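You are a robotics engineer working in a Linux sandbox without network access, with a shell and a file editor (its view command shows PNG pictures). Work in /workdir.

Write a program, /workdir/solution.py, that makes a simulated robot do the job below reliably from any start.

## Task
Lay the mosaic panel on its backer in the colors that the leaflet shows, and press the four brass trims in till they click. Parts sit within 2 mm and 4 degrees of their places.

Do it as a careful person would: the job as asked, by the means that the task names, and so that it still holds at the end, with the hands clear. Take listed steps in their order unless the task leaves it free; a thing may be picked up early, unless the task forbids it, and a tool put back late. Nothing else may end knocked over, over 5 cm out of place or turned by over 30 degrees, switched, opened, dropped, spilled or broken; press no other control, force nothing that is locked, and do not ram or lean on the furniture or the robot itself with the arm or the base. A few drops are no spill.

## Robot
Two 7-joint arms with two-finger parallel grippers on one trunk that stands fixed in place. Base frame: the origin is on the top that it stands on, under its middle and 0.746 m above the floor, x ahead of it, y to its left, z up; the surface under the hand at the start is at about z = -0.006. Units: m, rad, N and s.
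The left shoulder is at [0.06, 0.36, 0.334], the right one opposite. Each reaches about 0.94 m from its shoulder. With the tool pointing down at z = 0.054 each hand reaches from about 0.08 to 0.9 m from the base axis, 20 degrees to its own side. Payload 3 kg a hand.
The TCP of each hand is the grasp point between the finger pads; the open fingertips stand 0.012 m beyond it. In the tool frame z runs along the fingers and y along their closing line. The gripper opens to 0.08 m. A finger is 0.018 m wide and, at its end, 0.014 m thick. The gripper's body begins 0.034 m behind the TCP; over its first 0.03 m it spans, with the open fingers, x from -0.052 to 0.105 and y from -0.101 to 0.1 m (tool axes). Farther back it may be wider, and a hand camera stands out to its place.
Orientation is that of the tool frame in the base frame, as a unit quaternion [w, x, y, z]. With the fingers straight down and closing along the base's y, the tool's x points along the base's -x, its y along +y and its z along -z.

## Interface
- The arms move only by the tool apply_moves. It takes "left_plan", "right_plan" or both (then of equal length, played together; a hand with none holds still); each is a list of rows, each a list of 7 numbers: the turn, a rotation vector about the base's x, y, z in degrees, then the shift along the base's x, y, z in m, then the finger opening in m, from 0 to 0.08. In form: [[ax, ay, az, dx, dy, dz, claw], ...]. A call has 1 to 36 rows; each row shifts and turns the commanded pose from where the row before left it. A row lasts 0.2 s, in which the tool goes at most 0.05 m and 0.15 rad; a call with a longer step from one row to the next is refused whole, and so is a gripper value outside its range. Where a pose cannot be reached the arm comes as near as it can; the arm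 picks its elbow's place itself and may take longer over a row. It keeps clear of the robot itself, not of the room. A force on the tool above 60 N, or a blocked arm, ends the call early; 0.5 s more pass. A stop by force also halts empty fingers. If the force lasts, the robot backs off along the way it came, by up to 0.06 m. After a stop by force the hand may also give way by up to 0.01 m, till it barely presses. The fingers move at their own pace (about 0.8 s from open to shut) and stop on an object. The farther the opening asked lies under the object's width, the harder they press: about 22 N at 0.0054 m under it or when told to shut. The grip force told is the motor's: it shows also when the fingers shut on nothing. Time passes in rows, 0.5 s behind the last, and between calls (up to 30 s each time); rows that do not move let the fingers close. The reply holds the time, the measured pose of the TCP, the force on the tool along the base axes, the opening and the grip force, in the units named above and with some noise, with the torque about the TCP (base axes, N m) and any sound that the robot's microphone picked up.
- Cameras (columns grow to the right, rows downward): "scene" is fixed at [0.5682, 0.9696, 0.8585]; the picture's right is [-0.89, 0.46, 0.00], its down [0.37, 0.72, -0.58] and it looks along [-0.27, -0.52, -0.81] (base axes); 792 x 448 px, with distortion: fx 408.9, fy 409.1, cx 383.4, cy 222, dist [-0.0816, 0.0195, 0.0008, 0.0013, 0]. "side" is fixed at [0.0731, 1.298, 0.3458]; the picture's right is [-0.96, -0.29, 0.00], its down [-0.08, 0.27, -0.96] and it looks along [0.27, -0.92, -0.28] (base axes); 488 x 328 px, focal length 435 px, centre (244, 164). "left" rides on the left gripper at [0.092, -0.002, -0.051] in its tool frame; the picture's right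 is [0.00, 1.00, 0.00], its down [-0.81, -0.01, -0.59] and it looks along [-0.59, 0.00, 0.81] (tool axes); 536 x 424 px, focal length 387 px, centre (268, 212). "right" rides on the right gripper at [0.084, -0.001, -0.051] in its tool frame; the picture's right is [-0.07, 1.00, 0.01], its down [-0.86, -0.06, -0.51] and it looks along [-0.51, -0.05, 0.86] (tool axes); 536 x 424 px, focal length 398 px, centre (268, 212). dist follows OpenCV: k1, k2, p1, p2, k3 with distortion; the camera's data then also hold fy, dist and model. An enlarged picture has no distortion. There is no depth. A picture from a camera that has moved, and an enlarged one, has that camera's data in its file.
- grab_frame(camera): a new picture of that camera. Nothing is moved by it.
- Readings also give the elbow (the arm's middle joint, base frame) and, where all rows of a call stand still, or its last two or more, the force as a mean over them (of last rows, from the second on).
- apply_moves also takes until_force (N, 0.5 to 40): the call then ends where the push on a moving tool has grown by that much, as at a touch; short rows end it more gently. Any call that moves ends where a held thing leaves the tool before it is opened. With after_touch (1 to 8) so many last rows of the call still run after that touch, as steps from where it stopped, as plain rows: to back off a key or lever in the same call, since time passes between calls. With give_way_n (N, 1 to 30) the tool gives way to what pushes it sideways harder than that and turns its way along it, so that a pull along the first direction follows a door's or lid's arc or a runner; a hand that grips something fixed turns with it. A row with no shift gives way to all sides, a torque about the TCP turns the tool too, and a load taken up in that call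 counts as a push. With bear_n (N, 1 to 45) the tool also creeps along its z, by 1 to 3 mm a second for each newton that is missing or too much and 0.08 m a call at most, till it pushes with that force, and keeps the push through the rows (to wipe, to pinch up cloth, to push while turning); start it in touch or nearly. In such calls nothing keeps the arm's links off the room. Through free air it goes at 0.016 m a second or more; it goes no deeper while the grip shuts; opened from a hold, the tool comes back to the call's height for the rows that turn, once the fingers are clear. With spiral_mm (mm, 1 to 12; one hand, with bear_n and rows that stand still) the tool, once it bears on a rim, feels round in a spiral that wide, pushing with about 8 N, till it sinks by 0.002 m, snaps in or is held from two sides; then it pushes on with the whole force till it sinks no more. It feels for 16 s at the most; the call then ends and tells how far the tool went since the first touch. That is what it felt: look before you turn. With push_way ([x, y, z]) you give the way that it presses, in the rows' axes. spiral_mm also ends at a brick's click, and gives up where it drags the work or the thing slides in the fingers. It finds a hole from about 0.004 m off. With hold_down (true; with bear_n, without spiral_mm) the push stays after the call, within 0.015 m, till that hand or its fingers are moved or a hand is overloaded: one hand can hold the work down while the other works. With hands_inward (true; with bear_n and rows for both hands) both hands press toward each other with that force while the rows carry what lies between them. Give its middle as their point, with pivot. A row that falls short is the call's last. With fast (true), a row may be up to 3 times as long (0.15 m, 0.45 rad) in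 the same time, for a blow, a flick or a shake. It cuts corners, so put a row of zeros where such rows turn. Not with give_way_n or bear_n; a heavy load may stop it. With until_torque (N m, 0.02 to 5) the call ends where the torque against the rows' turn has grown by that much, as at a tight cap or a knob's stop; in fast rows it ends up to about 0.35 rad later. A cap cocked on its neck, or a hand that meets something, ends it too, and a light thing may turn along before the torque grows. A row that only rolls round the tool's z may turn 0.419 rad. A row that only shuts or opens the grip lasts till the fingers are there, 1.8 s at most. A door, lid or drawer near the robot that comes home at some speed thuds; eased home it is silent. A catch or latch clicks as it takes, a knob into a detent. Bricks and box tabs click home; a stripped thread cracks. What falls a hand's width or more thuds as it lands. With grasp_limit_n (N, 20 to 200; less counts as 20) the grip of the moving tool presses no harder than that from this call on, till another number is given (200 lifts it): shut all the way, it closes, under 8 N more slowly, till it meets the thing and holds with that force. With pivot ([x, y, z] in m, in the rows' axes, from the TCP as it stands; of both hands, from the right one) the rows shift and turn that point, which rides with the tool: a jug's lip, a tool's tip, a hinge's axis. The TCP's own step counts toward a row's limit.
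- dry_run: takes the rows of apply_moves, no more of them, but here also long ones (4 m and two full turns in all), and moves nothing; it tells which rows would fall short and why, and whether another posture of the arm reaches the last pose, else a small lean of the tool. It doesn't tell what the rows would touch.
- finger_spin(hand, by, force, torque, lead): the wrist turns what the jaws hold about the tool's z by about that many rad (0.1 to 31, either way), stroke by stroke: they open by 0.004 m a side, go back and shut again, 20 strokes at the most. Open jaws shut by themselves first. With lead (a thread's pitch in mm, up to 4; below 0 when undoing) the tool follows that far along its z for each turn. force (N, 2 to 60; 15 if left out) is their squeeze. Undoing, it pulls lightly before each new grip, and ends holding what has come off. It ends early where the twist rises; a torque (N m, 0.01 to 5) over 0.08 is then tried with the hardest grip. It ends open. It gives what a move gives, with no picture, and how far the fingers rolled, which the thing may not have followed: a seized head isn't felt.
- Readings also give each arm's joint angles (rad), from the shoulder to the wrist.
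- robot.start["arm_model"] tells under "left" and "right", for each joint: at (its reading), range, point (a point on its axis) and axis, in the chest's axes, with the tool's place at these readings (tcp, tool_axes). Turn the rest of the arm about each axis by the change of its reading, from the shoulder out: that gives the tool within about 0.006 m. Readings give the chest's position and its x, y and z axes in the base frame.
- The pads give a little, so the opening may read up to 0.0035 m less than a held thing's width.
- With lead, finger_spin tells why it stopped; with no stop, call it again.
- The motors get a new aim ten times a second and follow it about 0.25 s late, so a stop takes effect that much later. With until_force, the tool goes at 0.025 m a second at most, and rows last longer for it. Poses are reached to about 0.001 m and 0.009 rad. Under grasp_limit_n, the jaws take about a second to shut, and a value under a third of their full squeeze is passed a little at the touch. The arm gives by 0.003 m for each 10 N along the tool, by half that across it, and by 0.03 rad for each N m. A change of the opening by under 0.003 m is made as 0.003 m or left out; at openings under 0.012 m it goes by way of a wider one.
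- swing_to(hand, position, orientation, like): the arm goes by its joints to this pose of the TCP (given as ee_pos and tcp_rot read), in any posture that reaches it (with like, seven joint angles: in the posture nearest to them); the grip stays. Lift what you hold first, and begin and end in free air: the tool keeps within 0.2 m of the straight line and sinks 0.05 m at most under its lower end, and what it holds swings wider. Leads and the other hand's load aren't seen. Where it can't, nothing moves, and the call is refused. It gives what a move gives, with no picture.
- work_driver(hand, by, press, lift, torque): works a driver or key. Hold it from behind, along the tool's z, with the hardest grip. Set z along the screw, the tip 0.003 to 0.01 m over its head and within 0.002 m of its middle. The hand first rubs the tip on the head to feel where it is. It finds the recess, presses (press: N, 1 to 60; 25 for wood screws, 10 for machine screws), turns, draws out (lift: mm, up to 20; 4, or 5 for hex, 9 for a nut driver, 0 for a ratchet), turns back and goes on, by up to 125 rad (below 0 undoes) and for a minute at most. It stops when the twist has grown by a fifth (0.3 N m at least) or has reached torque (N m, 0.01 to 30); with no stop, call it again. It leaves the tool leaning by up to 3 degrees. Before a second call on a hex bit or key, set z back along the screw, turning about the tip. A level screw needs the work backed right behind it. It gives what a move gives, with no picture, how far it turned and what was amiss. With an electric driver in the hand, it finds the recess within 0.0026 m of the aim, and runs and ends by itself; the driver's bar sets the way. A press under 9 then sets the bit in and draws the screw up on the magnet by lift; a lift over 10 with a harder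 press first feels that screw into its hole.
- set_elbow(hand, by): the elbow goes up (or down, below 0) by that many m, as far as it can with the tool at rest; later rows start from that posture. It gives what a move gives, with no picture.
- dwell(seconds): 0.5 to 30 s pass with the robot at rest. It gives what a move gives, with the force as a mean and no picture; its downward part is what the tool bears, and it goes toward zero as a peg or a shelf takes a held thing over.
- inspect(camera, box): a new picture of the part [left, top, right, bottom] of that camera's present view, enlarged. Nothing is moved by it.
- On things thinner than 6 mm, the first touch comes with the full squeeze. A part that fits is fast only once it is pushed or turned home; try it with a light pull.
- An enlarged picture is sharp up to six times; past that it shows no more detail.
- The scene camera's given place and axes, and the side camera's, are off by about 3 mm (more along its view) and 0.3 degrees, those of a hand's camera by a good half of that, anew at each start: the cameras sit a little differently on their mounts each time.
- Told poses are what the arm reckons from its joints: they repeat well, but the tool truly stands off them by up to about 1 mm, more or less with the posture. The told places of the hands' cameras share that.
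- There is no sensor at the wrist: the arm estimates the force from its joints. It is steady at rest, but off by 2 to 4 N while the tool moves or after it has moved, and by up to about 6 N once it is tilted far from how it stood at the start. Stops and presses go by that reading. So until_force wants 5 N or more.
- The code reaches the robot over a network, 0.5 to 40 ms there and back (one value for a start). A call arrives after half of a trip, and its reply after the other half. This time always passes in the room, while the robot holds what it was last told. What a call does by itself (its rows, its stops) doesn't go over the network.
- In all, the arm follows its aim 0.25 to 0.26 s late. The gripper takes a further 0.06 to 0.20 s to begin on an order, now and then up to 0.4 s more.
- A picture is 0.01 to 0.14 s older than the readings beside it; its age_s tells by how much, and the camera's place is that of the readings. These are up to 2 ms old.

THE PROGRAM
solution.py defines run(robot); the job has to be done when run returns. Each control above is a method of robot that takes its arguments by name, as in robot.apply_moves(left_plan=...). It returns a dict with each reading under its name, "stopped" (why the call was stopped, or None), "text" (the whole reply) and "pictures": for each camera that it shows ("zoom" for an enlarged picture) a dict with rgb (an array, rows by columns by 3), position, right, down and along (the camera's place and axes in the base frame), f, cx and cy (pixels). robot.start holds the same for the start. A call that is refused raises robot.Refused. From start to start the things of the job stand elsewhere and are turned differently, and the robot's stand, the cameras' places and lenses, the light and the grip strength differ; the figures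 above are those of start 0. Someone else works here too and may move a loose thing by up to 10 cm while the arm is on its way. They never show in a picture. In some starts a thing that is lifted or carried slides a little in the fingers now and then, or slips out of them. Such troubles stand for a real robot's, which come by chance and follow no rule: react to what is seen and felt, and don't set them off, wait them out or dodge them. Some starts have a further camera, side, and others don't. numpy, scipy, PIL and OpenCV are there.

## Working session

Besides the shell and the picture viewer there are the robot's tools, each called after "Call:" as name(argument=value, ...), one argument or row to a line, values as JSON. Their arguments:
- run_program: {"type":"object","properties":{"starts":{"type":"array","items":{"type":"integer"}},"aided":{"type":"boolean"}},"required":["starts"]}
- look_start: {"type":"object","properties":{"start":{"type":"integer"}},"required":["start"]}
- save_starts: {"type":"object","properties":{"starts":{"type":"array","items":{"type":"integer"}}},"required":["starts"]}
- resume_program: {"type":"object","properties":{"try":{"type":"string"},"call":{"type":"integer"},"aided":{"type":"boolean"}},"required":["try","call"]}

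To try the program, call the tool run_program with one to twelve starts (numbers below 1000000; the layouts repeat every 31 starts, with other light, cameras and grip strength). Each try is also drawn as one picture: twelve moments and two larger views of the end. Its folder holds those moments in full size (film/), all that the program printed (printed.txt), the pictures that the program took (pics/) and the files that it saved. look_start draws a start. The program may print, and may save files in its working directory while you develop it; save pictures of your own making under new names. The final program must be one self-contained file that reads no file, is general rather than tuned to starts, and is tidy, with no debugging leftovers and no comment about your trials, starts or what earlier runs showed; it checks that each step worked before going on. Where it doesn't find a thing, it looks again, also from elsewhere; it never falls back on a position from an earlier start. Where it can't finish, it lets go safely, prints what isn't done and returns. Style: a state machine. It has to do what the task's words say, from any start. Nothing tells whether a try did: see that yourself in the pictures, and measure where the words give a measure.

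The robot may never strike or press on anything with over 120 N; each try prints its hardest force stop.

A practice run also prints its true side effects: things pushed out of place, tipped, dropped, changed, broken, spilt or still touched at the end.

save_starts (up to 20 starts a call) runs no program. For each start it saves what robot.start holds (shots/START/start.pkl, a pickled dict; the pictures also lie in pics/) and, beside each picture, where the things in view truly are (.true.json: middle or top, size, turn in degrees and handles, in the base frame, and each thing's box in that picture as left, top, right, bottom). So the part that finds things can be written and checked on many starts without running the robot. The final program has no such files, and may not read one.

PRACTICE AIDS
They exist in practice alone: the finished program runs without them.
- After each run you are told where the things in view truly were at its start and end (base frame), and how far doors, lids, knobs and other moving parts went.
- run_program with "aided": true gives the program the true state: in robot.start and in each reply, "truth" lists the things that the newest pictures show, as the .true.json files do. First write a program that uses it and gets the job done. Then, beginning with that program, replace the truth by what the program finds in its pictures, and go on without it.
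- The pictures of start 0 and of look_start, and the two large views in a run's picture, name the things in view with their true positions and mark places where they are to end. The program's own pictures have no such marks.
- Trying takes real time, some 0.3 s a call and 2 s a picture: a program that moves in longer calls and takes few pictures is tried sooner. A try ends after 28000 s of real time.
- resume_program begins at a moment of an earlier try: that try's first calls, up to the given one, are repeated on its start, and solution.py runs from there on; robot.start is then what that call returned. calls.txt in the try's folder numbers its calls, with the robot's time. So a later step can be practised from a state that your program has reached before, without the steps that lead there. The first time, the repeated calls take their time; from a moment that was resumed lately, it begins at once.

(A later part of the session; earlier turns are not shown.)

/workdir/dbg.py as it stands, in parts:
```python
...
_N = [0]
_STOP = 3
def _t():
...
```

```bash
cd /workdir && cat src/g_plan.py; cat dev.py ed.py
```

```text
# --------------------------------------------------------------------------
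# Planning: which part goes in next, and what has to be moved for it
# --------------------------------------------------------------------------

HOVER = 21 * MM                   # the hand pauses this far over its work
PLAY = 3 * MM                     # between an open finger and the part
LEANS = np.radians([0, -20, 18, -28])
ALL_ROUND = np.radians(np.arange(0, 360, 45))


@dataclass(frozen=True, eq=False)
class Move:
    """An arm takes a part to a goal on the table or in a slot, or drags a part or (with no part) the backer."""
    arm: Arm
    part: Part | None
    grip: Pose                    # the tool in the frame of the thing's box
    goal: Box
    start: np.ndarray             # the posture over the thing
    end: np.ndarray               # the posture over the goal
    cost: float
    slot: Slot | None = None
    drags: bool = False
    opening: float = 0.0          # of the fingers while they drag


def grip_pose(box, yaw, lean=0.0, along=0.0, side=0):
    """The tool in a box's frame, with the fingertips at the box's top. With a side, only one open finger is there."""
    tips = tool_pose([along, 0, (box.size[2] + FINGER_WIDE * abs(np.sin(lean))) / 2], yaw, lean)
    return tips.nudged([0, 0, 0, -0.09 * side, 0, 0]) * flat_pose(0, side * (FULL_OPEN + FINGER_THICK) / 2, -TIP, 0)


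def grip_span(box, grip):
    return float(np.abs(grip.rot[:, 1]) @ box.size)


def finger_room(box, grip):
    """The patch of table that the open fingers need."""
    size = np.array([FINGER_WIDE + 0.04 * np.sin(grip.tilt), grip_span(box, grip) + 2 * (PLAY + FINGER_THICK), 0])
    return Box(box.pose * flat_pose(*grip.pos, grip.yaw), size).grown(1.5 * MM)


def half_turns(box):
    return [box, Box(box.pose * flat_pose(0, 0, 0, np.pi), box.size)]


def sweep(box, goal):
    way = goal.pose.pos - box.pose.pos
    count = int(np.linalg.norm(way) / 0.01) + 1
    return [box.shifted(way * step / count) for step in range(1, count + 1)]


def meets(box, others, margin=0.0):
    return any(box.gap(other) < margin for other in others)


class Planner:
    """Finds the next move for the things as they lie now."""

    def __init__(self, arms, backer, parts, bench):
        self.arms, self.backer, self.parts, self.bench = arms, backer, parts, bench
        self.room = arms[0].room
        self.known = {}

    def reach(self, arm, tool):
        """The postures from which an arm can come down to a pose, and their strain."""
        key = (arm, *np.round(tool.pos, 3), *np.round(tool.rot, 2).flat)
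            self.known[key] = arm.postures([tool.raised(-4 * MM), tool.raised(HOVER)], MM)

    def can_grip(self, arm, box):
        return any(len(self.reach(arm, way.pose * grip_pose(box, 0))[0]) for way in half_turns(box))

    def layers(self, slot, backer):
        """The arms that can lay a part into the slot."""
        return [arm for arm in self.arms if self.can_grip(arm, backer.seat(slot))]

    def link(self, arm, part, grip, goal, **more):
        """The move that brings a part or the backer to a goal in the easiest postures, or None."""
        box = part.box if part else self.backer.box
        starts, start_strain = self.reach(arm, box.pose * grip)
        ends, end_strain = self.reach(arm, goal.pose * grip) if len(starts) else (starts, start_strain)
        if not len(ends):
            return None
        apart = np.abs(starts[:, None] - ends).max(2)
        cost = (start_strain + 0.2 * np.abs(starts - arm.joints).max(1))[:, None] + end_strain + 0.6 * apart
        i, j = np.unravel_index(cost.argmin(), cost.shape)
        if more.get("drags") and apart[i, j] > 0.9:
            return None
        return Move(arm, part, grip, goal, starts[i], ends[j], cost[i, j], **more)

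    def best(self, part, grips, goals, **more):
        moves = [self.link(arm, part, grip, goal, **more) for arm in self.arms for grip in grips for goal in goals]
        return min(filter(None, moves), key=lambda move: move.cost, default=None)

    def others(self, part):
        return [self.backer.box] + [other.box for other in self.parts if other is not part]

    def next_move(self, slots):
        """The next move toward filling one of these slots."""
        for part in self.parts:
            if part.box.bottom > self.room.table + 4 * MM:
                return self.first_step(lambda: self.carries(part, self.arms, []))
        ready = [slot for slot in slots if self.layers(slot, self.backer)]
        if not ready:
            return self.first_step(lambda: self.slides(slots))
        pairs = [(part, slot) for slot in ready for part in self.parts if part.fits(slot)]
        if not pairs:
            raise Setback(f"no {ready[0]} is to be seen")
        moves = [self.best(part, [grip_pose(part.box, yaw) for yaw in (0, np.pi)],
                           half_turns(self.backer.seat(slot)), slot=slot)
                 for part, slot in pairs if not meets(finger_room(part.box, grip_pose(part.box, 0)), self.others(part))]
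        return min(filter(None, moves), key=lambda move: move.cost, default=None) or self.first_step(
            lambda: (way for part, slot in pairs for way in self.shifts(part, self.layers(slot, self.backer), [])))

    # Making room. A way is a move with the patches of table that have to be free for it.

    def first_step(self, ways):
        for spare in range(4):
            if move := self.unblock(ways(), spare, [], []):
                return move
        raise Setback("there is no room to get at the next part or its place")

    def unblock(self, ways, spare, keep_free, waiting):
        """The first move of the first of the ways for which no more than spare other parts have to be moved."""
        tried = set()
        for move, patches in ways:
            blockers = tuple(part for part in self.parts if part is not move.part and meets(part.box, patches))
            if not blockers:
                return move
            if len(blockers) <= spare and blockers not in tried and not set(blockers) & set(waiting):
                tried.add(blockers)
                steps = [self.unblock(self.shifts(part, self.arms, keep_free + patches), spare - len(blockers),
                                      keep_free + patches, [*waiting, move.part]) for part in blockers]
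                if all(steps):
                    return steps[0]
        return None

    def shifts(self, part, takers, keep_free):
        """Ways to bring a part to where one of the takers can grip it squarely."""
        yield from self.carries(part, takers, keep_free)
        yield from self.drags(part, takers, keep_free)

    def spots(self, part, keep_free):
        """Free places on the table for a part, the nearest first."""
        points = grid(self.bench.pose, *self.bench.size[:2] / 2, 0.02).reshape(-1, 3)
        others, lift = self.others(part), part.box.size[2] / 2 * UP
        for point in sorted(points, key=lambda point: np.linalg.norm(point - part.box.pose.pos)):
            others.sort(key=lambda box: np.linalg.norm(box.pose.pos - point))
            for yaw in (0, np.pi / 2):
                box = Box(Pose(point + lift, turn_z(self.backer.pose.yaw + yaw)), part.box.size)
                inside = np.abs(self.bench.pose.to_local(box.corners()))[:, :2] < self.bench.size[:2] / 2
                if (inside.all() and self.room.stand_gap(box) > 0.05 and not meets(box, others, 24 * MM)
                        and not meets(box, keep_free, 6 * MM)):
                    yield box

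    def carries(self, part, takers, keep_free):
        box = part.box
        yaws = [0, np.pi] + [np.pi / 2, -np.pi / 2] * bool(box.size[0] + 2 * PLAY < FULL_OPEN)
        alongs = np.array([0, 0.5, -0.5, 1, -1]) * (box.size[0] / 2 - 0.012)
        spots = None
        for lean, along in itertools.product(LEANS, alongs):
            for pair in itertools.batched(yaws, 2):
                grips = [grip_pose(box, yaw, lean, along) for yaw in pair]
                patches = [finger_room(box, grip) for grip in grips if box.bottom < self.room.table + 4 * MM]
                if meets(self.backer.box, patches) or not self.best(part, grips, [box]):
                    continue
                spots = spots or list(self.spots(part, keep_free))
                moves = (self.best(part, grips, half_turns(spot)) for spot in spots
                         if any(self.can_grip(arm, spot) for arm in takers))
                nearest = list(itertools.islice(filter(None, moves), 8))
                if nearest:
                    yield min(nearest, key=lambda move: move.cost), patches

    def press_on(self, part, goal):
        """The move that drags a part or the backer to a goal under the fingertips, or None."""
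        for side, along, lean in itertools.product((0, 1, -1), (0, 0.3, -0.3), LEANS) if part else [(0, 0, 0)]:
            grips = [grip_pose(goal, yaw, lean, along * goal.size[0], side) for yaw in ALL_ROUND]
            if move := self.best(part, grips, [goal], drags=True, opening=abs(side) * FULL_OPEN):
                return move
        return None

    def drags(self, part, takers, keep_free):
        box = part.box
        outside = max(0.0, self.bench.gap(Box(box.pose, 0 * UP)))
        for distance, heading in itertools.product((0.012, 0.025, 0.04, 0.06, 0.09, 0.12, 0.16, 0.2), ALL_ROUND):
            goal = box.shifted(distance * turn_z(box.pose.yaw + heading)[:, 0])
            patches = [*sweep(box, goal), finger_room(goal, grip_pose(goal, 0)).grown(4 * MM)]
            if (meets(self.backer.box, patches, 2 * MM) or meets(goal, keep_free, 6 * MM)
                    or self.room.stand_gap(goal) < 0.02 or self.bench.gap(Box(goal.pose, 0 * UP)) > outside):
                continue
            arms = takers if any(self.can_grip(arm, box) for arm in takers) else self.arms
            if any(self.can_grip(arm, goal) for arm in arms) and (move := self.press_on(part, goal)):
                yield move, patches

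    def slides(self, slots):
        """Ways to slide the backer so that the hand has room over the slots: over all, else over one."""
        ways = sorted(itertools.product(np.arange(-7, 8) * 0.01, np.arange(-3, 4) * 0.02, [0]), key=np.linalg.norm)
        for enough, way in itertools.product((all, any), np.array(ways[1:])):
            stops = [Backer(self.backer.pose.shifted(way * (1 + more / np.linalg.norm(way))), self.backer.scale)
                     for more in (0, 5 * MM)]
            goal = stops[1].box
            if (self.room.stand_gap(goal) > min(5 * MM, self.room.stand_gap(self.backer.box))
                    and enough(all(self.layers(slot, stop) for stop in stops) for slot in slots)
                    and (move := self.press_on(None, goal))):
                yield move, [patch.grown(2 * MM) for patch in sweep(self.backer.box, goal)]

    def slides_by(self, way):
        """Ways to slide the backer by most of a way."""
        for share in (0.85, 0.7, 0.5, 0.3):
            goal = self.backer.box.shifted(share * way)
            if self.room.stand_gap(goal) > 5 * MM and (move := self.press_on(None, goal)):
                yield move, []


import glob,pickle,sys,time
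exec(''.join(open(f).read() for f in sorted(glob.glob('/workdir/src/*.py'))))
np.set_printoptions(precision=4,suppress=True,linewidth=200)
I=Pose(np.zeros(3),np.eye(3))
def rpose(r,h):
    w,x,y,z=r[h+'_tcp_rot']; return Pose(np.array(r[h+'_ee_pos']),Rotation.from_quat([x,y,z,w]).as_matrix())
def load(d):
    D=pickle.load(open(d+'/data.pkl','rb')); V=[]
    for e in D['data']:
        h=e['hand']; t=rpose(e['reply'],h)
        v=View(e['pic'],I,[b.grown(0.003) for b in finger_boxes(t,e['reply'][h+'_gripper_width'])]); v.tag=e['tag']; v.hand=h; v.tool=t; V.append(v)
    return V,D['truth']
def draw(view,found=(),boxes=(),k=1):
    im=cv2.resize(view.rgb[:,:,::-1].astype(np.uint8),None,fx=k,fy=k,interpolation=cv2.INTER_CUBIC)
    for s in found:
        if s.view is view:
            for p,w in zip(s.pixels,s.weights): cv2.circle(im,tuple(np.round((p*k-.5)*16).astype(int).tolist()),20,(0,int(255*w),int(255*(1-w))),-1,cv2.LINE_AA,4)
    for b in boxes:
        c=view.project(b.corners())*k-.5
        if np.abs(c).max()>5000: continue
        for i,j in itertools.combinations(range(8),2):
            if np.count_nonzero(CORNERS[i]+CORNERS[j])==2: cv2.line(im,tuple(np.round(c[i]*16).astype(int).tolist()),tuple(np.round(c[j]*16).astype(int).tolist()),(255,0,255),1,cv2.LINE_AA,4)
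    return im
def mont(ims,cols,name='m1.png'):
    h=max(i.shape[0] for i in ims); w=max(i.shape[1] for i in ims)
    ims=[cv2.copyMakeBorder(i,0,h-i.shape[0],0,w-i.shape[1],0) for i in ims]
    while len(ims)%cols: ims.append(ims[0]*0)
    cv2.imwrite('/workdir/'+name,np.vstack([np.hstack(ims[i:i+cols]) for i in range(0,len(ims),cols)]))
RUNS=sorted(glob.glob('/workdir/runs/00[78]*'))
K={'s':'short tile','m':'medium tile','l':'long tile'}; C={'wh':'white','bl':'black','br':'brown','gr':'green'}
_w='lwh sbl mbr mgr lbr swh sbr mwh lbl lgr mbl sbr mbr sgr lwh'.split()
ROWS0=[[(K[w[0]],C[w[1:]]) for w in _w[3*i:3*i+3]] for i in range(5)]
def loadcal(d):
    V,T=load(d); C=pickle.load(open('/workdir/cal.pkl','rb'))
    for v in V:
        if (d,v.hand) in C: v.pose=v.told*Pose(*C[d,v.hand][:2])
    c=C[d,'left']
    return V,T,Backer(Pose(*c[2:4]),c[4])
class Stub:
    def __init__(s,i): s.start=pickle.load(open(f'/workdir/shots/{i}/start.pkl','rb'))
def arms(i,foot=0.5):
    room=Room(); room.foot_x[:]=foot; r=Stub(i); A=[Arm(r,h,room) for h in HANDS]; A[0].other,A[1].other=A[1],A[0]; return A
def recs(d):
    R=pickle.load(open(f'/workdir/runs/{d}/rec.pkl','rb')); V=[]
    bx=lambda b: b and Box(Pose(b[0],b[1]),b[2])
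    for n,e in enumerate(R):
        r=e['told'][1]
        v=View(dict(rgb=cv2.imdecode(e['rgb'],1),position=e['told'][0],right=r[:,0],down=r[:,1],along=r[:,2],f=e['f'],cx=e['c'][0],cy=e['c'][1]),I,[bx(b) for b in e['blockers']])
        v.pose=Pose(*e['pose']); v.n=n; v.state=e['state']; v.hand=e['hand']; v.tool=Pose(*e['tool']); v.load=bx(e['load']); v.t=e['t']; v.part=bx(e['part'])
        v.backer=e['backer'] and Backer(Pose(*e['backer'][:2]),e['backer'][2]); v.slots=make_slots(ROWS0); v.truth=e['truth']; v.mat_tint=e['mat_tint']
        for s,f in zip(v.slots,e['filled']): s.filled=f
        v.slot=None if e['slot'] is None else v.slots[e['slot']]
        V.append(v)
    return V
def ed(f,*pairs):
    f='/workdir/'+f; s=open(f).read()
    for a,b in zip(pairs[::2],pairs[1::2]):
        assert s.count(a)==1,(s.count(a),a)
        s=s.replace(a,b)
    open(f,'w').write(s)
def cut(f,a,b,new):
    f='/workdir/'+f; s=open(f).read(); assert s.count(a)==1,(s.count(a),a)
    i=s.index(a); j=s.index(b,i+1) if b else len(s)
    open(f,'w').write(s[:i]+new+s[j:])
```

```bash
cd /workdir && sed -i 's/^_STOP = 3/_STOP = 6/' dbg.py && cat src/*.py dbg.py > solution.py && python -c "import solution" && ls runs | tail -5
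```

```text
024_start35
024_start4
024_start66
025_start4
026_start4
```

Call:
run_program(
  starts=[0,1,2,3,4,5],
  aided=true,
)

```text
start 0: the program ran to its end; ended at 728 s after 555 calls; force stops 0; side effects: none; picture: runs/027_start0/film.png
truly, at the start (base frame, m): ribbed backer middle [0.407, 0.365, 0.002], turned -104.0 degrees; long white tile middle [0.406, 0.744, -0.001], turned -88.0 degrees; short black tile middle [0.393, 0.149, -0.001], turned -87.0 degrees; medium brown tile middle [0.355, 0.728, -0.001], turned -113.0 degrees; medium green tile middle [0.308, 0.113, -0.001], turned -167.0 degrees; long brown tile middle [0.521, 0.712, -0.001], turned -98.0 degrees; short white tile middle [0.329, 0.187, -0.001], turned -112.0 degrees; short brown tile middle [0.293, 0.2, -0.001], turned -107.0 degrees; medium white tile middle [0.284, 0.774, -0.001], turned -117.0 degrees; long black tile middle [0.339, 0.613, -0.001], turned 76.0 degrees; long green tile middle [0.434, 0.134, -0.001], turned 85.0 degrees; medium black tile middle [0.386, 0.561, -0.001], turned -123.0 degrees; short brown tile middle [0.195, 0.235, -0.001], turned -92.0 degrees; medium brown tile middle [0.219, 0.587, -0.001], turned -118.0 degrees; short green tile middle [0.459, 0.668, -0.001], turned 121.0 degrees; long white tile middle [0.5, 0.593, -0.001], turned 94.0 degrees
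truly, at the end (base frame, m): ribbed backer middle [0.375, 0.365, 0.002], turned -104.0 degrees; long white tile middle [0.438, 0.41, 0.01], turned -104.0 degrees; short black tile middle [0.421, 0.342, 0.01], turned -104.0 degrees; medium brown tile middle [0.406, 0.284, 0.01], turned -104.0 degrees; medium green tile middle [0.416, 0.428, 0.01], turned -105.0 degrees; long brown tile middle [0.397, 0.348, 0.01], turned -104.0 degrees; short white tile middle [0.377, 0.275, 0.012], turned -105.0 degrees; short brown tile middle [0.293, 0.2, -0.001], turned -107.0 degrees; medium white tile middle [0.284, 0.774, -0.001], turned -117.0 degrees; long black tile middle [0.339, 0.613, -0.001], turned 76.0 degrees; long green tile middle [0.434, 0.134, -0.001], turned 85.0 degrees; medium black tile middle [0.386, 0.561, -0.001], turned -123.0 degrees; short brown tile middle [0.195, 0.235, -0.001], turned -92.0 degrees; medium brown tile middle [0.219, 0.587, -0.001], turned -118.0 degrees; short green tile middle [0.459, 0.668, -0.001], turned 121.0 degrees; long white tile middle [0.5, 0.593, -0.001], turned 94.0 degrees
505 choose: no white short tile of step 3 is to be seen; 559 choose: no white short tile of step 3 is to be seen; 611 choose: no white short tile of step 3 is to be seen; 664 choose: no white short tile of step 3 is to be seen; 717 choose: no white short tile of step 3 is to be seen; 728 Not done: white short tile of step 3, brown short tile of step 4, white medium tile of

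start 1: the program ran to its end; ended at 1356 s after 870 calls; force stops 0; side effects: none; picture: runs/027_start1/film.png
truly, at the start (base frame, m): ribbed backer middle [0.355, -0.121, 0.002], turned -93.0 degrees; long white tile middle [0.436, 0.084, -0.001], turned 67.0 degrees; short black tile middle [0.35, -0.362, -0.001], turned -114.0 degrees; medium brown tile middle [0.46, 0.199, -0.001], turned -89.0 degrees; medium green tile middle [0.268, 0.26, -0.001], turned -86.0 degrees; long brown tile middle [0.416, -0.341, -0.001], turned -87.0 degrees; short white tile middle [0.236, -0.317, -0.001], turned -116.0 degrees; short brown tile middle [0.118, -0.206, -0.001], turned -141.0 degrees; medium white tile middle [0.131, 0.16, -0.001], turned -75.0 degrees; long black tile middle [0.273, 0.126, -0.001], turned 85.0 degrees; long green tile middle [0.392, 0.127, -0.001], turned -100.0 degrees; medium black tile middle [0.228, 0.127, -0.001], turned -100.0 degrees; short brown tile middle [0.285, -0.299, -0.001], turned -93.0 degrees; medium brown tile middle [0.347, 0.258, -0.001], turned -96.0 degrees; short green tile middle [0.386, 0.232, -0.001], turned -98.0 degrees; long white tile middle [0.318, 0.092, -0.001], turned -94.0 degrees
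truly, at the end (base frame, m): ribbed backer middle [0.324, -0.124, 0.002], turned -93.0 degrees; long white tile middle [0.268, -0.185, 0.011], turned 88.0 degrees; short black tile middle [0.377, -0.139, 0.011], turned -93.0 degrees; medium brown tile middle [0.275, -0.046, 0.011], turned -92.0 degrees; medium green tile middle [0.354, -0.049, 0.011], turned -93.0 degrees; long brown tile middle [0.35, -0.138, 0.011], turned -93.0 degrees; short white tile middle [0.346, -0.214, 0.011], turned -93.0 degrees; short brown tile middle [0.328, -0.036, 0.011], turned -93.0 degrees; medium white tile middle [0.326, -0.1, 0.011], turned -93.0 degrees; long black tile middle [0.321, -0.188, 0.011], turned 87.0 degrees; long green tile middle [0.3, -0.06, 0.011], turned -93.0 degrees; medium black tile middle [0.297, -0.147, 0.011], turned -93.0 degrees; short brown tile middle [0.293, -0.211, 0.011], turned -93.0 degrees; medium brown tile middle [0.373, -0.203, 0.011], turned -93.0 degrees; short green tile middle [0.272, -0.109, 0.011], turned -92.0 degrees; long white tile middle [0.38, -0.063, 0.011], turned -93.0 degrees
901 place: there is no free way for the arm; 957 find: the backer is nowhere to be seen; 1019 place: there is no free way for the arm; 1111 place: there is no free way for the arm; 1346 drag: the backer is not where it was; 1356 Not done: brass long trim of step 8

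start 2: the program ran to its end; ended at 479 s after 352 calls; force stops 0; side effects: none; picture: runs/027_start2/film.png
truly, at the start (base frame, m): ribbed backer middle [0.361, 0.415, -0.002], turned -90.0 degrees; long white tile middle [0.277, 0.784, -0.005], turned 96.0 degrees; short black tile middle [0.312, 0.177, -0.005], turned -38.0 degrees; medium brown tile middle [0.37, 0.789, -0.005], turned -82.0 degrees; medium green tile middle [0.42, 0.807, -0.005], turned -89.0 degrees; long brown tile middle [0.147, 0.637, -0.005], turned -92.0 degrees; short white tile middle [0.376, 0.193, -0.005], turned -90.0 degrees; short brown tile middle [0.15, 0.227, -0.005], turned -105.0 degrees; medium white tile middle [0.12, 0.76, -0.005], turned -86.0 degrees; long black tile middle [0.426, 0.644, -0.005], turned -82.0 degrees; long green tile middle [0.224, 0.621, -0.005], turned -119.0 degrees; medium black tile middle [0.324, 0.801, -0.005], turned -84.0 degrees; short brown tile middle [0.264, 0.224, -0.005], turned -78.0 degrees; medium brown tile middle [0.352, 0.659, -0.005], turned 122.0 degrees; short green tile middle [0.417, 0.237, -0.005], turned -93.0 degrees; long white tile middle [0.293, 0.64, -0.005], turned -88.0 degrees
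truly, at the end (base frame, m): ribbed backer middle [0.336, 0.437, -0.002], turned -90.0 degrees; long white tile middle [0.277, 0.784, -0.005], turned 96.0 degrees; short black tile middle [0.312, 0.177, -0.005], turned -38.0 degrees; medium brown tile middle [0.37, 0.789, -0.005], turned -82.0 degrees; medium green tile middle [0.42, 0.807, -0.005], turned -89.0 degrees; long brown tile middle [0.147, 0.637, -0.005], turned -92.0 degrees; short white tile middle [0.376, 0.193, -0.005], turned -90.0 degrees; short brown tile middle [0.15, 0.227, -0.005], turned -105.0 degrees; medium white tile middle [0.12, 0.76, -0.005], turned -86.0 degrees; long black tile middle [0.426, 0.644, -0.005], turned -82.0 degrees; long green tile middle [0.224, 0.621, -0.005], turned -119.0 degrees; medium black tile middle [0.324, 0.801, -0.005], turned -84.0 degrees; short brown tile middle [0.264, 0.224, -0.005], turned -78.0 degrees; medium brown tile middle [0.352, 0.659, -0.005], turned 122.0 degrees; short green tile middle [0.417, 0.237, -0.005], turned -93.0 degrees; long white tile middle [0.297, 0.638, -0.005], turned -97.0 degrees
106 gauge: the backer was not seen well enough to gauge the camera; 148 gauge: the backer was not seen well enough to gauge the camera; 201 gauge: the backer was not seen well enough to gauge the camera; 255 gauge: the backer was not seen well enough to gauge the camera; 471 pick: the long tile is not held as it should be; 479 Not done: white long tile of step 2, black short tile of step 2, brown medium tile of

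start 3: the program ran to its end; ended at 849 s after 639 calls; force stops 1, the hardest at 69 N; side effects: kick leg1 tipped; kick leg1 was pushed out of place; picture: runs/027_start3/film.png
truly, at the start (base frame, m): ribbed backer middle [0.405, 0.46, 0.007], turned -95.0 degrees; long white tile middle [0.478, 0.691, 0.004], turned -102.0 degrees; short black tile middle [0.31, 0.257, 0.004], turned -93.0 degrees; medium brown tile middle [0.434, 0.813, 0.004], turned 100.0 degrees; medium green tile middle [0.514, 0.816, 0.004], turned -108.0 degrees; long brown tile middle [0.229, 0.674, 0.004], turned -111.0 degrees; short white tile middle [0.324, 0.789, 0.004], turned 107.0 degrees; short brown tile middle [0.261, 0.265, 0.004], turned -105.0 degrees; medium white tile middle [0.4, 0.244, 0.004], turned 91.0 degrees; long black tile middle [0.384, 0.835, 0.004], turned -94.0 degrees; long green tile middle [0.309, 0.689, 0.004], turned -105.0 degrees; medium black tile middle [0.155, 0.265, 0.004], turned -90.0 degrees; short brown tile middle [0.222, 0.83, 0.004], turned 50.0 degrees; medium brown tile middle [0.417, 0.669, 0.004], turned -99.0 degrees; short green tile middle [0.449, 0.231, 0.004], turned -103.0 degrees; long white tile middle [0.36, 0.708, 0.004], turned -100.0 degrees
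truly, at the end (base frame, m): ribbed backer middle [0.374, 0.461, 0.007], turned -95.0 degrees; long white tile middle [0.478, 0.691, 0.004], turned -102.0 degrees; short black tile middle [0.429, 0.444, 0.017], turned 86.0 degrees; medium brown tile middle [0.431, 0.749, 0.004], turned 86.0 degrees; medium green tile middle [0.409, 0.54, 0.017], turned -95.0 degrees; long brown tile middle [0.401, 0.446, 0.017], turned -95.0 degrees; short white tile middle [0.395, 0.364, 0.017], turned 86.0 degrees; short brown tile middle [0.259, 0.265, 0.004], turned -105.0 degrees; medium white tile middle [0.376, 0.488, 0.017], turned 85.0 degrees; long black tile middle [0.368, 0.393, 0.017], turned -95.0 degrees; long green tile middle [0.351, 0.532, 0.017], turned -95.0 degrees; medium black tile middle [0.155, 0.265, 0.004], turned -90.0 degrees; short brown tile middle [0.381, 0.556, 0.017], turned 85.0 degrees; medium brown tile middle [0.424, 0.375, 0.017], turned -95.0 degrees; short green tile middle [0.449, 0.231, 0.004], turned -103.0 degrees; long white tile middle [0.437, 0.525, 0.017], turned -95.0 degrees
117 gauge: stopped (right hand): the force on the tool passed its limit at 69 N (the readi; 216 gauge: there is no free way for the arm; 278 gauge: there is no free way for the arm; 354 find: the backer is nowhere to be seen; 823 place: the short tile has shifted in the fingers; 849 Not done: black medium tile of step 5, brown short tile of step 5, brown medium tile o

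start 4: the program ran to its end; ended at 698 s after 488 calls; force stops 0; side effects: none; picture: runs/027_start4/film.png
truly, at the start (base frame, m): ribbed backer middle [0.372, -0.099, 0.0], turned -92.0 degrees; long white tile middle [0.383, 0.114, -0.003], turned -81.0 degrees; short black tile middle [0.452, 0.117, -0.003], turned -95.0 degrees; medium brown tile middle [0.275, 0.265, -0.003], turned -95.0 degrees; medium green tile middle [0.46, 0.316, -0.003], turned -98.0 degrees; long brown tile middle [0.168, 0.176, -0.003], turned -90.0 degrees; short white tile middle [0.283, -0.303, -0.003], turned -95.0 degrees; short brown tile middle [0.416, -0.289, -0.003], turned -95.0 degrees; medium white tile middle [0.384, 0.299, -0.003], turned -71.0 degrees; long black tile middle [0.228, 0.257, -0.003], turned 74.0 degrees; long green tile middle [0.286, 0.14, -0.003], turned -86.0 degrees; medium black tile middle [0.468, -0.306, -0.003], turned -77.0 degrees; short brown tile middle [0.234, -0.33, -0.003], turned -100.0 degrees; medium brown tile middle [0.232, 0.148, -0.003], turned -86.0 degrees; short green tile middle [0.35, -0.287, -0.003], turned 89.0 degrees; long white tile middle [0.34, 0.136, -0.003], turned -80.0 degrees
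truly, at the end (base frame, m): ribbed backer middle [0.372, -0.099, 0.0], turned -92.0 degrees; long white tile middle [0.426, -0.038, 0.009], turned -92.0 degrees; short black tile middle [0.411, 0.131, -0.003], turned -92.0 degrees; medium brown tile middle [0.275, 0.265, -0.003], turned -95.0 degrees; medium green tile middle [0.46, 0.316, -0.003], turned -98.0 degrees; long brown tile middle [0.168, 0.176, -0.003], turned -90.0 degrees; short white tile middle [0.283, -0.303, -0.003], turned -95.0 degrees; short brown tile middle [0.416, -0.289, -0.003], turned -95.0 degrees; medium white tile middle [0.384, 0.299, -0.003], turned -71.0 degrees; long black tile middle [0.228, 0.257, -0.003], turned 74.0 degrees; long green tile middle [0.286, 0.14, -0.003], turned -86.0 degrees; medium black tile middle [0.468, -0.306, -0.003], turned -77.0 degrees; short brown tile middle [0.234, -0.33, -0.003], turned -100.0 degrees; medium brown tile middle [0.422, -0.174, 0.009], turned -92.0 degrees; short green tile middle [0.35, -0.287, -0.003], turned 89.0 degrees; long white tile middle [0.432, -0.05, 0.018], turned -93.0 degrees
261 place: stopped (left hand): the held thing left the tool; the commanded pose is now th; 365 place: the long tile does not go down into its place; 467 place: the long tile does not go down into its place; 563 place: stopped (right hand): the held thing left the tool; the commanded pose is now t; 674 place: the short tile does not go down into its place; 698 Not done: white long tile of step 2, black short tile of step 2, green medium tile of

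start 5: the program ran to its end; ended at 1138 s after 775 calls; force stops 0; side effects: none; picture: runs/027_start5/film.png
truly, at the start (base frame, m): ribbed backer middle [0.375, 0.04, 0.005], turned -96.0 degrees; long white tile middle [0.511, 0.4, 0.002], turned 89.0 degrees; short black tile middle [0.323, -0.149, 0.002], turned -67.0 degrees; medium brown tile middle [0.309, -0.213, 0.002], turned -162.0 degrees; medium green tile middle [0.287, 0.423, 0.002], turned 83.0 degrees; long brown tile middle [0.223, 0.298, 0.002], turned -87.0 degrees; short white tile middle [0.368, -0.148, 0.002], turned -77.0 degrees; short brown tile middle [0.326, 0.344, 0.002], turned -67.0 degrees; medium white tile middle [0.401, 0.254, 0.002], turned 96.0 degrees; long black tile middle [0.233, 0.449, 0.002], turned -115.0 degrees; long green tile middle [0.261, 0.245, 0.002], turned -115.0 degrees; medium black tile middle [0.461, 0.361, 0.002], turned -110.0 degrees; short brown tile middle [0.192, -0.158, 0.002], turned -112.0 degrees; medium brown tile middle [0.267, -0.144, 0.002], turned 96.0 degrees; short green tile middle [0.433, -0.211, 0.002], turned -105.0 degrees; long white tile middle [0.347, 0.239, 0.002], turned -85.0 degrees
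truly, at the end (base frame, m): ribbed backer middle [0.357, 0.039, 0.005], turned -96.0 degrees; long white tile middle [0.299, -0.017, 0.013], turned 84.0 degrees; short black tile middle [0.406, 0.021, 0.013], turned -96.0 degrees; medium brown tile middle [0.314, 0.117, 0.013], turned -96.0 degrees; medium green tile middle [0.39, 0.108, 0.013], turned 84.0 degrees; long brown tile middle [0.381, 0.024, 0.013], turned -96.0 degrees; short white tile middle [0.373, -0.048, 0.013], turned -96.0 degrees; short brown tile middle [0.322, -0.043, 0.013], turned -97.0 degrees; medium white tile middle [0.359, 0.062, 0.013], turned 84.0 degrees; long black tile middle [0.35, -0.022, 0.013], turned -96.0 degrees; long green tile middle [0.338, 0.102, 0.013], turned -96.0 degrees; medium black tile middle [0.329, 0.018, 0.013], turned -97.0 degrees; short brown tile middle [0.366, 0.123, 0.013], turned -96.0 degrees; medium brown tile middle [0.4, -0.039, 0.013], turned 84.0 degrees; short green tile middle [0.307, 0.056, 0.013], turned -96.0 degrees; long white tile middle [0.414, 0.094, 0.013], turned -96.0 degrees
327 pick: the medium tile is not held as it should be; 820 pick: there is no free way for the arm; 1076 drag: the backer is not where it was; 1138 Not done: brass long trim of step 8
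```

```bash
cd /workdir && for s in 0 1 2 3 4 5; do echo "== $s"; grep -v '^ \{3,\}[#tw]' runs/027_start$s/log.txt | grep -v -E '^ *[0-9.]+ (pick|place|seat|put|drag)$' | cut -c1-170 | grep -v CHOOSE | head -50; done
```

```text
== 0
   0.0 clear
   9.5 find
  32.1 scout
  46.6 gauge
    ASTRAY t=74.7 left [0.445 0.655 0.221] from [-0.01  0.15  0.01  2.84 -0.    0.15  0.53] like [-0.66 -0.03  0.    2.42 -0.    0.75 -0.38] got [-0.41 -0.03 -0.25  2.42 
    ASTRAY t=84.6 right [ 0.511 -0.046  0.358] from [-0.52 -0.11  0.18  2.01 -0.    1.24 -2.03] like [ 0.18 -0.01  0.43  2.02  0.01  1.14 -2.77] got [ 0.02 -0.02  0.58  2
    backer [ 0.4068  0.3649 -0.0053] -104.21 deg scale 0.9265 [array([1.5, 2.1, 1.1]), array([-0.9,  3.5, -0.6])]
  99.9 survey
    parts 19 of 19, cpu 9.6
    REFUSED left [0.358 0.538 0.07 ] [-0.94  0.15  0.15  2.81 -1.3   0.03 -2.8 ] it found no way there; nothing moved
    bear 14 [4.3, -1.9, 13.1] : [[1.0, 0.0, 0.0002], [0.0, 1.0, 0.0001], [-0.0002, -0.0001, 1.0]]
    ASTRAY t=298.2 left [0.296 0.107 0.092] from [-0.    0.04  0.05  2.87 -0.02  0.24 -1.87] like [ 0.82 -0.    0.    2.89 -0.    0.25 -2.1 ] got [ 0.37 -0.    0.45  2.89
    bear 8 [0.2, -1.0, 6.3] : [[1.0, 0.0, 0.0001], [0.0, 1.0, 0.0001], [-0.0001, -0.0001, 1.0]]
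seat: the white short tile of step 3 stands proud
 438.0 let_go
 442.7 survey
    parts 13 of 14, cpu 18.2
choose: no white short tile of step 3 is to be seen
 504.8 let_go
 508.7 survey
    parts 13 of 14, cpu 16.5
choose: no white short tile of step 3 is to be seen
 559.3 let_go
 563.3 survey
    parts 13 of 14, cpu 15.9
choose: no white short tile of step 3 is to be seen
 611.2 let_go
 615.2 survey
    parts 13 of 14, cpu 16.2
choose: no white short tile of step 3 is to be seen
 664.4 let_go
 668.3 survey
    parts 13 of 14, cpu 16.5
choose: no white short tile of step 3 is to be seen
 717.0 let_go
 721.2 finish
    ASTRAY t=724.7 left [0.553 0.407 0.406] from [ 1.05  0.05  0.13  1.86 -0.17  1.64 -0.37] like [-0.12 -0.07  0.06  1.93 -0.08  1.49 -0.83] got [ 0.04 -0.07 -0.1   1.93
Not done: white short tile of step 3, brown short tile of step 4, white medium tile of step 4, black long tile of step 4, green long tile of step 5, black medium tile of 
== 1
   0.0 clear
    ASTRAY t=4.8 left [0.578 0.549 0.407] from [ 0.49  0.14  0.11  1.83 -0.02  1.18  0.61] like [-0.4  -0.03  0.06  1.91 -0.01  1.26 -0.35] got [-0.03 -0.03 -0.31  1.91 -
  10.5 find
  17.2 scout
  40.0 gauge
    ASTRAY t=49.4 right [ 0.359 -0.173  0.097] from [-0.14 -0.26  0.9   2.71  0.35  0.62  2.03] like [0.28 0.01 0.3  2.82 1.4  0.37 0.81] got [0.01 0.   0.57 2.82 1.39 0.
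    ASTRAY t=106.4 left [ 0.331 -0.082  0.196] from [ 0.34  0.49  0.66  2.21 -0.54  0.6  -3.31] like [ 1.52  0.06 -0.46  2.5   0.86  0.31  1.84] got [ 1.3   0.05 -0.25  2
    backer [ 0.3547 -0.1208 -0.0058] -92.75 deg scale 0.9858 [array([ 1. ,  3.3, -0.4]), array([-1.6, -0.6, -5. ])]
 107.1 survey
    ASTRAY t=110.3 left [ 0.351 -0.084  0.28 ] from [ 1.3   0.05 -0.25  2.5   0.84  0.3   1.85] like [0.74 0.   0.13 2.24 0.55 0.94 1.32] got [ 1.18  0.   -0.3   2.24  0.
    parts 19 of 19, cpu 8.1
    bear 14 [2.4, 0.3, 20.1] : [[1.0, 0.0, 0.0001], [0.0, 1.0, -0.0001], [-0.0001, 0.0001, 1.0]]
    ASTRAY t=208.1 left [0.335 0.102 0.115] from [ 1.28  0.25 -0.06  1.87 -0.4   1.24 -0.97] like [ 0.75 -0.02 -0.    2.8  -0.    0.36 -0.88] got [ 0.96 -0.02 -0.2   2.8 
    ASTRAY t=251.8 right [ 0.57  -0.121  0.472] from [-0.46 -0.1   0.03  1.86 -0.    1.39 -0.86] like [ 0.35  0.    0.09  1.7  -0.    1.43 -0.43] got [-0.    0.    0.44  
    ASTRAY t=284.1 right [ 0.373 -0.347  0.082] from [ 0.46  0.08 -0.03  2.91  0.02  0.16 -0.91] like [ 0.04 -0.02  0.    2.98 -0.    0.18 -0.32] got [ 0.28 -0.02 -0.25  
    bear 8 [2.1, 0.4, 12.6] : [[1.0, 0.0, 0.0002], [0.0, 1.0, -0.0002], [-0.0002, 0.0002, 1.0]]
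    REFUSED right [ 0.365 -0.319  0.067] [-0.59  0.05  0.64  2.98 -0.27  0.12 -1.27] it found no way there; nothing moved
pick: there is no free way for the arm
 457.6 let_go
 462.6 survey
    parts 14 of 14, cpu 7.9
place: there is no free way for the arm
 901.3 let_go
 913.6 survey
 913.6 find
find: the backer is nowhere to be seen
 957.4 let_go
 962.2 survey
    ASTRAY t=987.1 right [ 0.585 -0.418  0.414] from [ 1.14  0.25  0.01  1.59 -0.18  1.7  -0.4 ] like [-0.08  0.02  0.    1.8  -0.09  1.52 -0.85] got [ 0.1   0.02 -0.18  
    parts 4 of 4, cpu 4.5
place: there is no free way for the arm
1019.4 let_go
    ASTRAY t=1024.9 right [ 0.284 -0.451  0.039] from [-1.01  0.27  0.83  2.74  2.41 -0.3   0.22] like [-0.6   0.31  0.44  2.73  2.36 -0.19  0.3 ] got [-0.66  0.3   0.53 
1031.6 survey
    ASTRAY t=1052.4 left [0.568 0.241 0.355] from [0.8  0.18 0.1  1.96 0.33 1.3  0.77] like [ 0.09 -0.01  0.08  2.    0.17  1.3   0.09] got [ 0.39 -0.01 -0.21  2.    0.17
    ASTRAY t=1076.7 right [ 0.57  -0.402  0.411] from [ 1.18  0.15  0.02  1.72 -0.16  1.68 -0.35] like [-0.06 -0.02  0.01  1.86 -0.08  1.51 -0.83] got [ 0.27 -0.03 -0.32 
    parts 4 of 4, cpu 6.7
    ASTRAY t=1104.4 right [ 0.284 -0.45   0.027] from [-1.21  0.28  0.99  2.78  2.26 -0.31 -2.82] like [-0.45  0.33  0.31  2.73  2.32 -0.14 -2.77] got [-0.45  0.32  0.34 
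place: there is no free way for the arm
1111.3 let_go
    ASTRAY t=1116.6 right [ 0.283 -0.451  0.039] from [-1.04  0.28  0.88  2.75  2.35 -0.3  -2.86] like [-0.6   0.31  0.44  2.73  2.36 -0.18 -2.84] got [-0.66  0.3   0.55 
1123.8 survey
    parts 4 of 4, cpu 6.6
    REFUSED right [ 0.187 -0.234  0.154] [ 0.02 -0.29  0.61  2.88 -2.81 -0.52  0.13] it found no way there; nothing moved
    REFUSED right [0.272 0.007 0.158] [ 0.48  0.02  0.3   2.72 -1.4  -0.13 -1.02] it found no way there; nothing moved
    REFUSED right [ 0.329 -0.003  0.05 ] [ 0.93  0.33  0.    2.55 -0.    0.26 -2.17] it found no way there; nothing moved
    heard snap | stopped stopped in row 12 (right hand): the force on the tool changed by as much as was asked; the
1220.9 latch
    REFUSED right [ 0.318 -0.246  0.05 ] [-0.27  0.14  0.42  2.98 -0.93  0.07 -2.02] it found no way there; nothing moved
    heard snap | stopped stopped in row 12 (right hand): the force on the tool changed by as much as was asked; the
== 2
   0.0 clear
    ASTRAY t=6.7 right [ 0.59  -0.526  0.408] from [ 0.59  0.16  0.11  1.79 -0.02  1.19  0.7 ] like [-0.35 -0.02  0.05  1.9  -0.01  1.26 -0.3 ] got [ 0.03 -0.02 -0.32  1.
  10.2 find
  16.2 scout
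  38.7 gauge
    ASTRAY t=60.9 right [ 0.314 -0.082  0.191] from [ 0.82  0.03 -0.04  2.84  0.01  0.27 -0.8 ] like [ 1.06 -0.08 -0.12  2.53 -0.3   1.07 -0.44] got [ 0.88 -0.08  0.06  2
gauge: the backer was not seen well enough to gauge the camera
  61.7 let_go
  65.7 find
  68.0 scout
  87.7 gauge
gauge: the backer was not seen well enough to gauge the camera
 106.5 let_go
 109.9 find
 114.1 scout
 128.9 gauge
gauge: the backer was not seen well enough to gauge the camera
 148.4 let_go
 151.7 find
 154.1 scout
 177.2 gauge
gauge: the backer was not seen well enough to gauge the camera
 201.2 let_go
 204.5 find
 208.6 scout
 231.7 gauge
    ASTRAY t=254.0 right [ 0.315 -0.081  0.191] from [ 0.81  0.03 -0.04  2.84  0.    0.27 -0.79] like [ 1.06 -0.08 -0.12  2.53 -0.3   1.07 -0.44] got [ 0.87 -0.08  0.06  
gauge: the backer was not seen well enough to gauge the camera
 254.8 let_go
 258.1 find
 308.9 scout
 322.9 gauge
    ASTRAY t=347.6 left [0.328 0.372 0.16 ] from [-1.12  0.18  0.59  2.73  2.78 -0.28 -2.11] like [-0.37 -0.03  0.55  2.64  2.82 -0.52 -1.47] got [-0.64 -0.03  0.82  2.63
    ASTRAY t=371.4 right [ 0.583 -0.522  0.407] from [-1.25 -0.2  -0.05  2.   -0.01  1.34 -1.29] like [-0.43 -0.04  0.14  1.92 -0.02  1.26 -1.97] got [-0.64 -0.04  0.34  
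    backer [ 0.3616  0.415  -0.0095] -89.99 deg scale 0.9946 [array([ 0.9,  1.8, -1.7]), array([-0.6, -2.3, -1.2])]
 386.4 survey
    parts 19 of 19, cpu 9.4
    bear 30 [4.1, -2.4, 33.7] : [[1.0, 0.0, 0.0004], [0.0, 1.0, 0.0005], [-0.0004, -0.0005, 1.0]]
    heard None | stopped stopped in row 2 (left hand): the held thing left the tool; the commanded pose is now the 
pick: the long tile is not held as it should be
 471.4 let_go
 475.2 finish
Not done: white long tile of step 2, black short tile of step 2, brown medium tile of step 2, green medium tile of step 3, brown long tile of step 3, white short tile of 
== 3
   0.0 clear
   9.0 find
  19.4 scout
  43.3 gauge
gauge: the backer was not seen well enough to gauge the camera
  66.0 let_go
  69.3 find
  75.6 scout
 107.8 gauge
    ASTRAY t=117.3 right [ 0.325 -0.219  0.096] from [ 0.15 -0.36  0.62  2.88  0.38  0.59  1.99] like [ 0.34 -0.11  0.16  2.96  1.42  0.4   0.71] got [ 0.24 -0.17  0.21  
    heard None | stopped stopped (right hand): the force on the tool passed its limit at 69 N (the readings are fro
gauge: stopped (right hand): the force on the tool passed its limit at 69 N (the readings are from after the stop); the commanded pose is now the measured one
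 117.3 let_go
 120.2 find
 173.3 scout
 188.1 gauge
gauge: there is no free way for the arm
 215.9 let_go
 219.8 find
 233.5 scout
 247.6 gauge
gauge: there is no free way for the arm
 277.6 let_go
 281.8 find
    ASTRAY t=322.1 left [0.62  0.382 0.367] from [ 1.1   0.16  0.05  1.71 -0.18  1.68 -0.4 ] like [ 0.03  0.02 -0.    1.96 -0.25  1.18 -1.42] got [ 0.2   0.02 -0.16  1.96
find: the backer is nowhere to be seen
 354.2 let_go
 358.7 find
 366.6 scout
 380.7 gauge
    backer [ 0.4048  0.4596 -0.0007] -94.73 deg scale 1.0582 [array([0.3, 2.7, 1.4]), array([0., 0., 0.])]
 406.0 survey
    parts 19 of 19, cpu 7.6
    REFUSED left [0.331 0.593 0.082] [-1.09  0.12  0.15  2.83 -1.17  0.01 -2.98] it found no way there; nothing moved
    ASTRAY t=467.9 left [0.151 0.688 0.093] from [-1.09  0.12  0.14  2.83 -1.17  0.01 -2.99] like [-2.22 -0.03  0.95  2.91  0.09  0.25 -3.01] got [-1.74 -0.02  0.45  2.91
    bear 30 [7.0, 2.1, 25.4] stops so far: 1, the hardest at 69 N
    REFUSED left [0.402 0.43  0.071] [-0.61  0.1   0.36  2.86 -0.19  0.19 -1.72] it found no way there; nothing moved
    REFUSED left [0.393 0.265 0.073] [ 0.25  0.16 -0.23  2.81 -1.39 -0.05 -1.79] it found no way there; nothing moved
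    bear 8 [2.9, -0.6, 6.6] stops so far: 1, the hardest at 69 N
    ASTRAY t=773.5 left [0.307 0.701 0.137] from [-0.1  -0.02  0.    3.    0.01  0.17  1.38] like [-0.94  0.01  0.    2.66  0.    0.47  0.36] got [-0.51  0.01 -0.43  2.66
place: the short tile has shifted in the fingers
 823.4 let_go
 836.4 finish
Not done: black medium tile of step 5, brown short tile of step 5, brown medium tile of step 6, green short tile of step 6, white long tile of step 6, brass short trim of
== 4
   0.0 clear
  12.0 find
  18.8 scout
    ASTRAY t=26.8 left [ 0.281 -0.1    0.372] from [ 1.   -0.38  0.02  2.33 -0.21  1.57 -0.51] like [ 1.21  0.12 -0.02  1.78 -0.16  1.66 -0.36] got [ 1.05  0.12  0.15  1.
  42.2 gauge
    backer [ 0.3718 -0.098  -0.0069] -92.16 deg scale 0.9622 [array([ 0.1,  1.2, -0.2]), array([-3.1,  1.1, -2. ])]
 110.9 survey
    ASTRAY t=145.2 right [ 0.588 -0.397  0.409] from [ 1.16  0.26  0.06  1.6  -0.16  1.7  -0.33] like [-0.07  0.03  0.03  1.8  -0.08  1.52 -0.82] got [ 0.08  0.03 -0.13  
    parts 19 of 19, cpu 7.7
    heard None | stopped stopped in row 1 (right hand): the held thing left the tool; the commanded pose is now the
put: the part did not come down on the table
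 210.1 let_go
 214.1 survey
    parts 18 of 18, cpu 8.0
    heard None | stopped stopped (left hand): the held thing left the tool; the commanded pose is now the measured 
place: stopped (left hand): the held thing left the tool; the commanded pose is now the measured one
 261.1 let_go
 264.4 survey
    ASTRAY t=270.6 left [0.547 0.087 0.339] from [ 1.26  0.14 -0.13  2.05 -0.43  1.15 -1.01] like [ 0.64  0.03 -0.13  2.02  0.    1.1  -1.31] got [ 0.87  0.03 -0.36  2.02
    parts 17 of 18, cpu 16.1
place: the long tile does not go down into its place
 364.7 let_go
 376.4 survey
    ASTRAY t=425.6 left [0.59  0.412 0.409] from [ 1.18  0.28 -0.02  1.58 -0.17  1.69 -0.39] like [-0.06  0.04 -0.01  1.79 -0.08  1.51 -0.85] got [ 0.16  0.04 -0.23  1.78
    parts 17 of 18, cpu 15.5
place: the long tile does not go down into its place
 466.7 let_go
 478.4 survey
    ASTRAY t=501.3 right [0.275 0.076 0.366] from [ 0.33 -0.78  0.34  2.72  0.71  1.02  1.84] like [ 1.2   0.04 -0.02  1.89 -0.16  1.62 -0.36] got [ 1.02  0.04  0.16  1.8
    parts 17 of 18, cpu 16.0
    heard None | stopped stopped (right hand): the held thing left the tool; the commanded pose is now the measured
place: stopped (right hand): the held thing left the tool; the commanded pose is now the measured one
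 562.7 let_go
 566.5 survey
    ASTRAY t=612.4 left [ 0.259 -0.067  0.365] from [ 1.03 -0.41  0.03  2.38 -0.19  1.57 -0.47] like [ 1.22  0.   -0.02  1.94 -0.15  1.61 -0.34] got [ 1.07  0.    0.14  1
    parts 16 of 18, cpu 16.4
place: the short tile does not go down into its place
 673.9 let_go
 687.3 finish
Not done: white long tile of step 2, black short tile of step 2, green medium tile of step 3, brown long tile of step 3, white short tile of step 3, brown short tile of s
== 5
   0.0 clear
  11.2 find
  18.2 scout
  42.8 gauge
    ASTRAY t=112.3 right [0.316 0.045 0.18 ] from [0.63 0.26 0.3  2.49 1.31 0.19 1.21] like [ 1.01  0.04  0.    2.46 -0.    0.64  1.01] got [ 0.83  0.04  0.17  2.46 -0.02
    backer [ 0.3749  0.0408 -0.0024] -96.47 deg scale 0.9448 [array([ 3.8,  2.3, -0.3]), array([-2.2, -0.1,  0.6])]
 119.4 survey
    parts 19 of 19, cpu 8.1
    bear 14 [2.8, 1.4, 16.4] : [[1.0, 0.0, 0.0002], [0.0, 1.0, 0.0], [-0.0002, 0.0, 1.0]]
pick: the medium tile is not held as it should be
 326.7 let_go
 331.5 survey
    ASTRAY t=362.1 right [0.321 0.059 0.376] from [ 0.26 -0.74  0.34  2.66  0.7   1.06  1.79] like [ 1.12  0.05 -0.02  1.85 -0.19  1.63 -0.45] got [ 0.94  0.05  0.16  1.8
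    parts 15 of 15, cpu 8.5
    ASTRAY t=483.5 right [ 0.545 -0.101  0.376] from [ 0.69  0.16  0.47  2.13 -0.09  0.86 -3.04] like [ 0.15 -0.02  0.34  1.97 -0.02  1.19 -2.55] got [ 0.35 -0.02  0.15  
    REFUSED left [0.426 0.258 0.064] [ 0.38  0.22 -0.28  2.71 -1.34  0.03 -0.4 ] it found no way there; nothing moved
    ASTRAY t=710.9 right [0.475 0.002 0.341] from [-0.51 -0.1   0.22  2.02  0.    1.22 -1.02] like [ 0.35  0.    0.36  2.04 -0.    1.1  -0.76] got [ 0.04  0.01  0.68  2.0
pick: there is no free way for the arm
 819.5 let_go
 824.3 survey
    parts 6 of 6, cpu 6.6
    ASTRAY t=922.9 left [0.433 0.717 0.238] from [-1.24 -0.2  -0.05  2.   -0.01  1.34 -1.29] like [-0.82 -0.04  0.06  2.46 -0.14  0.51 -0.63] got [-0.97 -0.04  0.22  2.46
    bear 8 [-0.6, -1.1, 8.0] : [[1.0, 0.0, 0.0001], [0.0, 1.0, 0.0001], [-0.0001, -0.0001, 1.0]]
    heard snap | stopped stopped in row 11 (left hand): the force on the tool changed by as much as was asked; the 
 990.5 latch
1038.4 latch
    heard snap | stopped None
1066.1 latch
    heard snap | stopped None
drag: the backer is not where it was
1075.8 let_go
1080.4 survey
1082.3 find
1087.8 survey
1091.5 find
1093.8 survey
1097.8 find
1100.2 survey
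1104.1 find
1106.2 survey
1110.2 find
1112.4 survey
1116.2 find
1118.5 survey
1123.1 find
1126.1 survey
1129.8 finish
Not done: brass long trim of step 8
```

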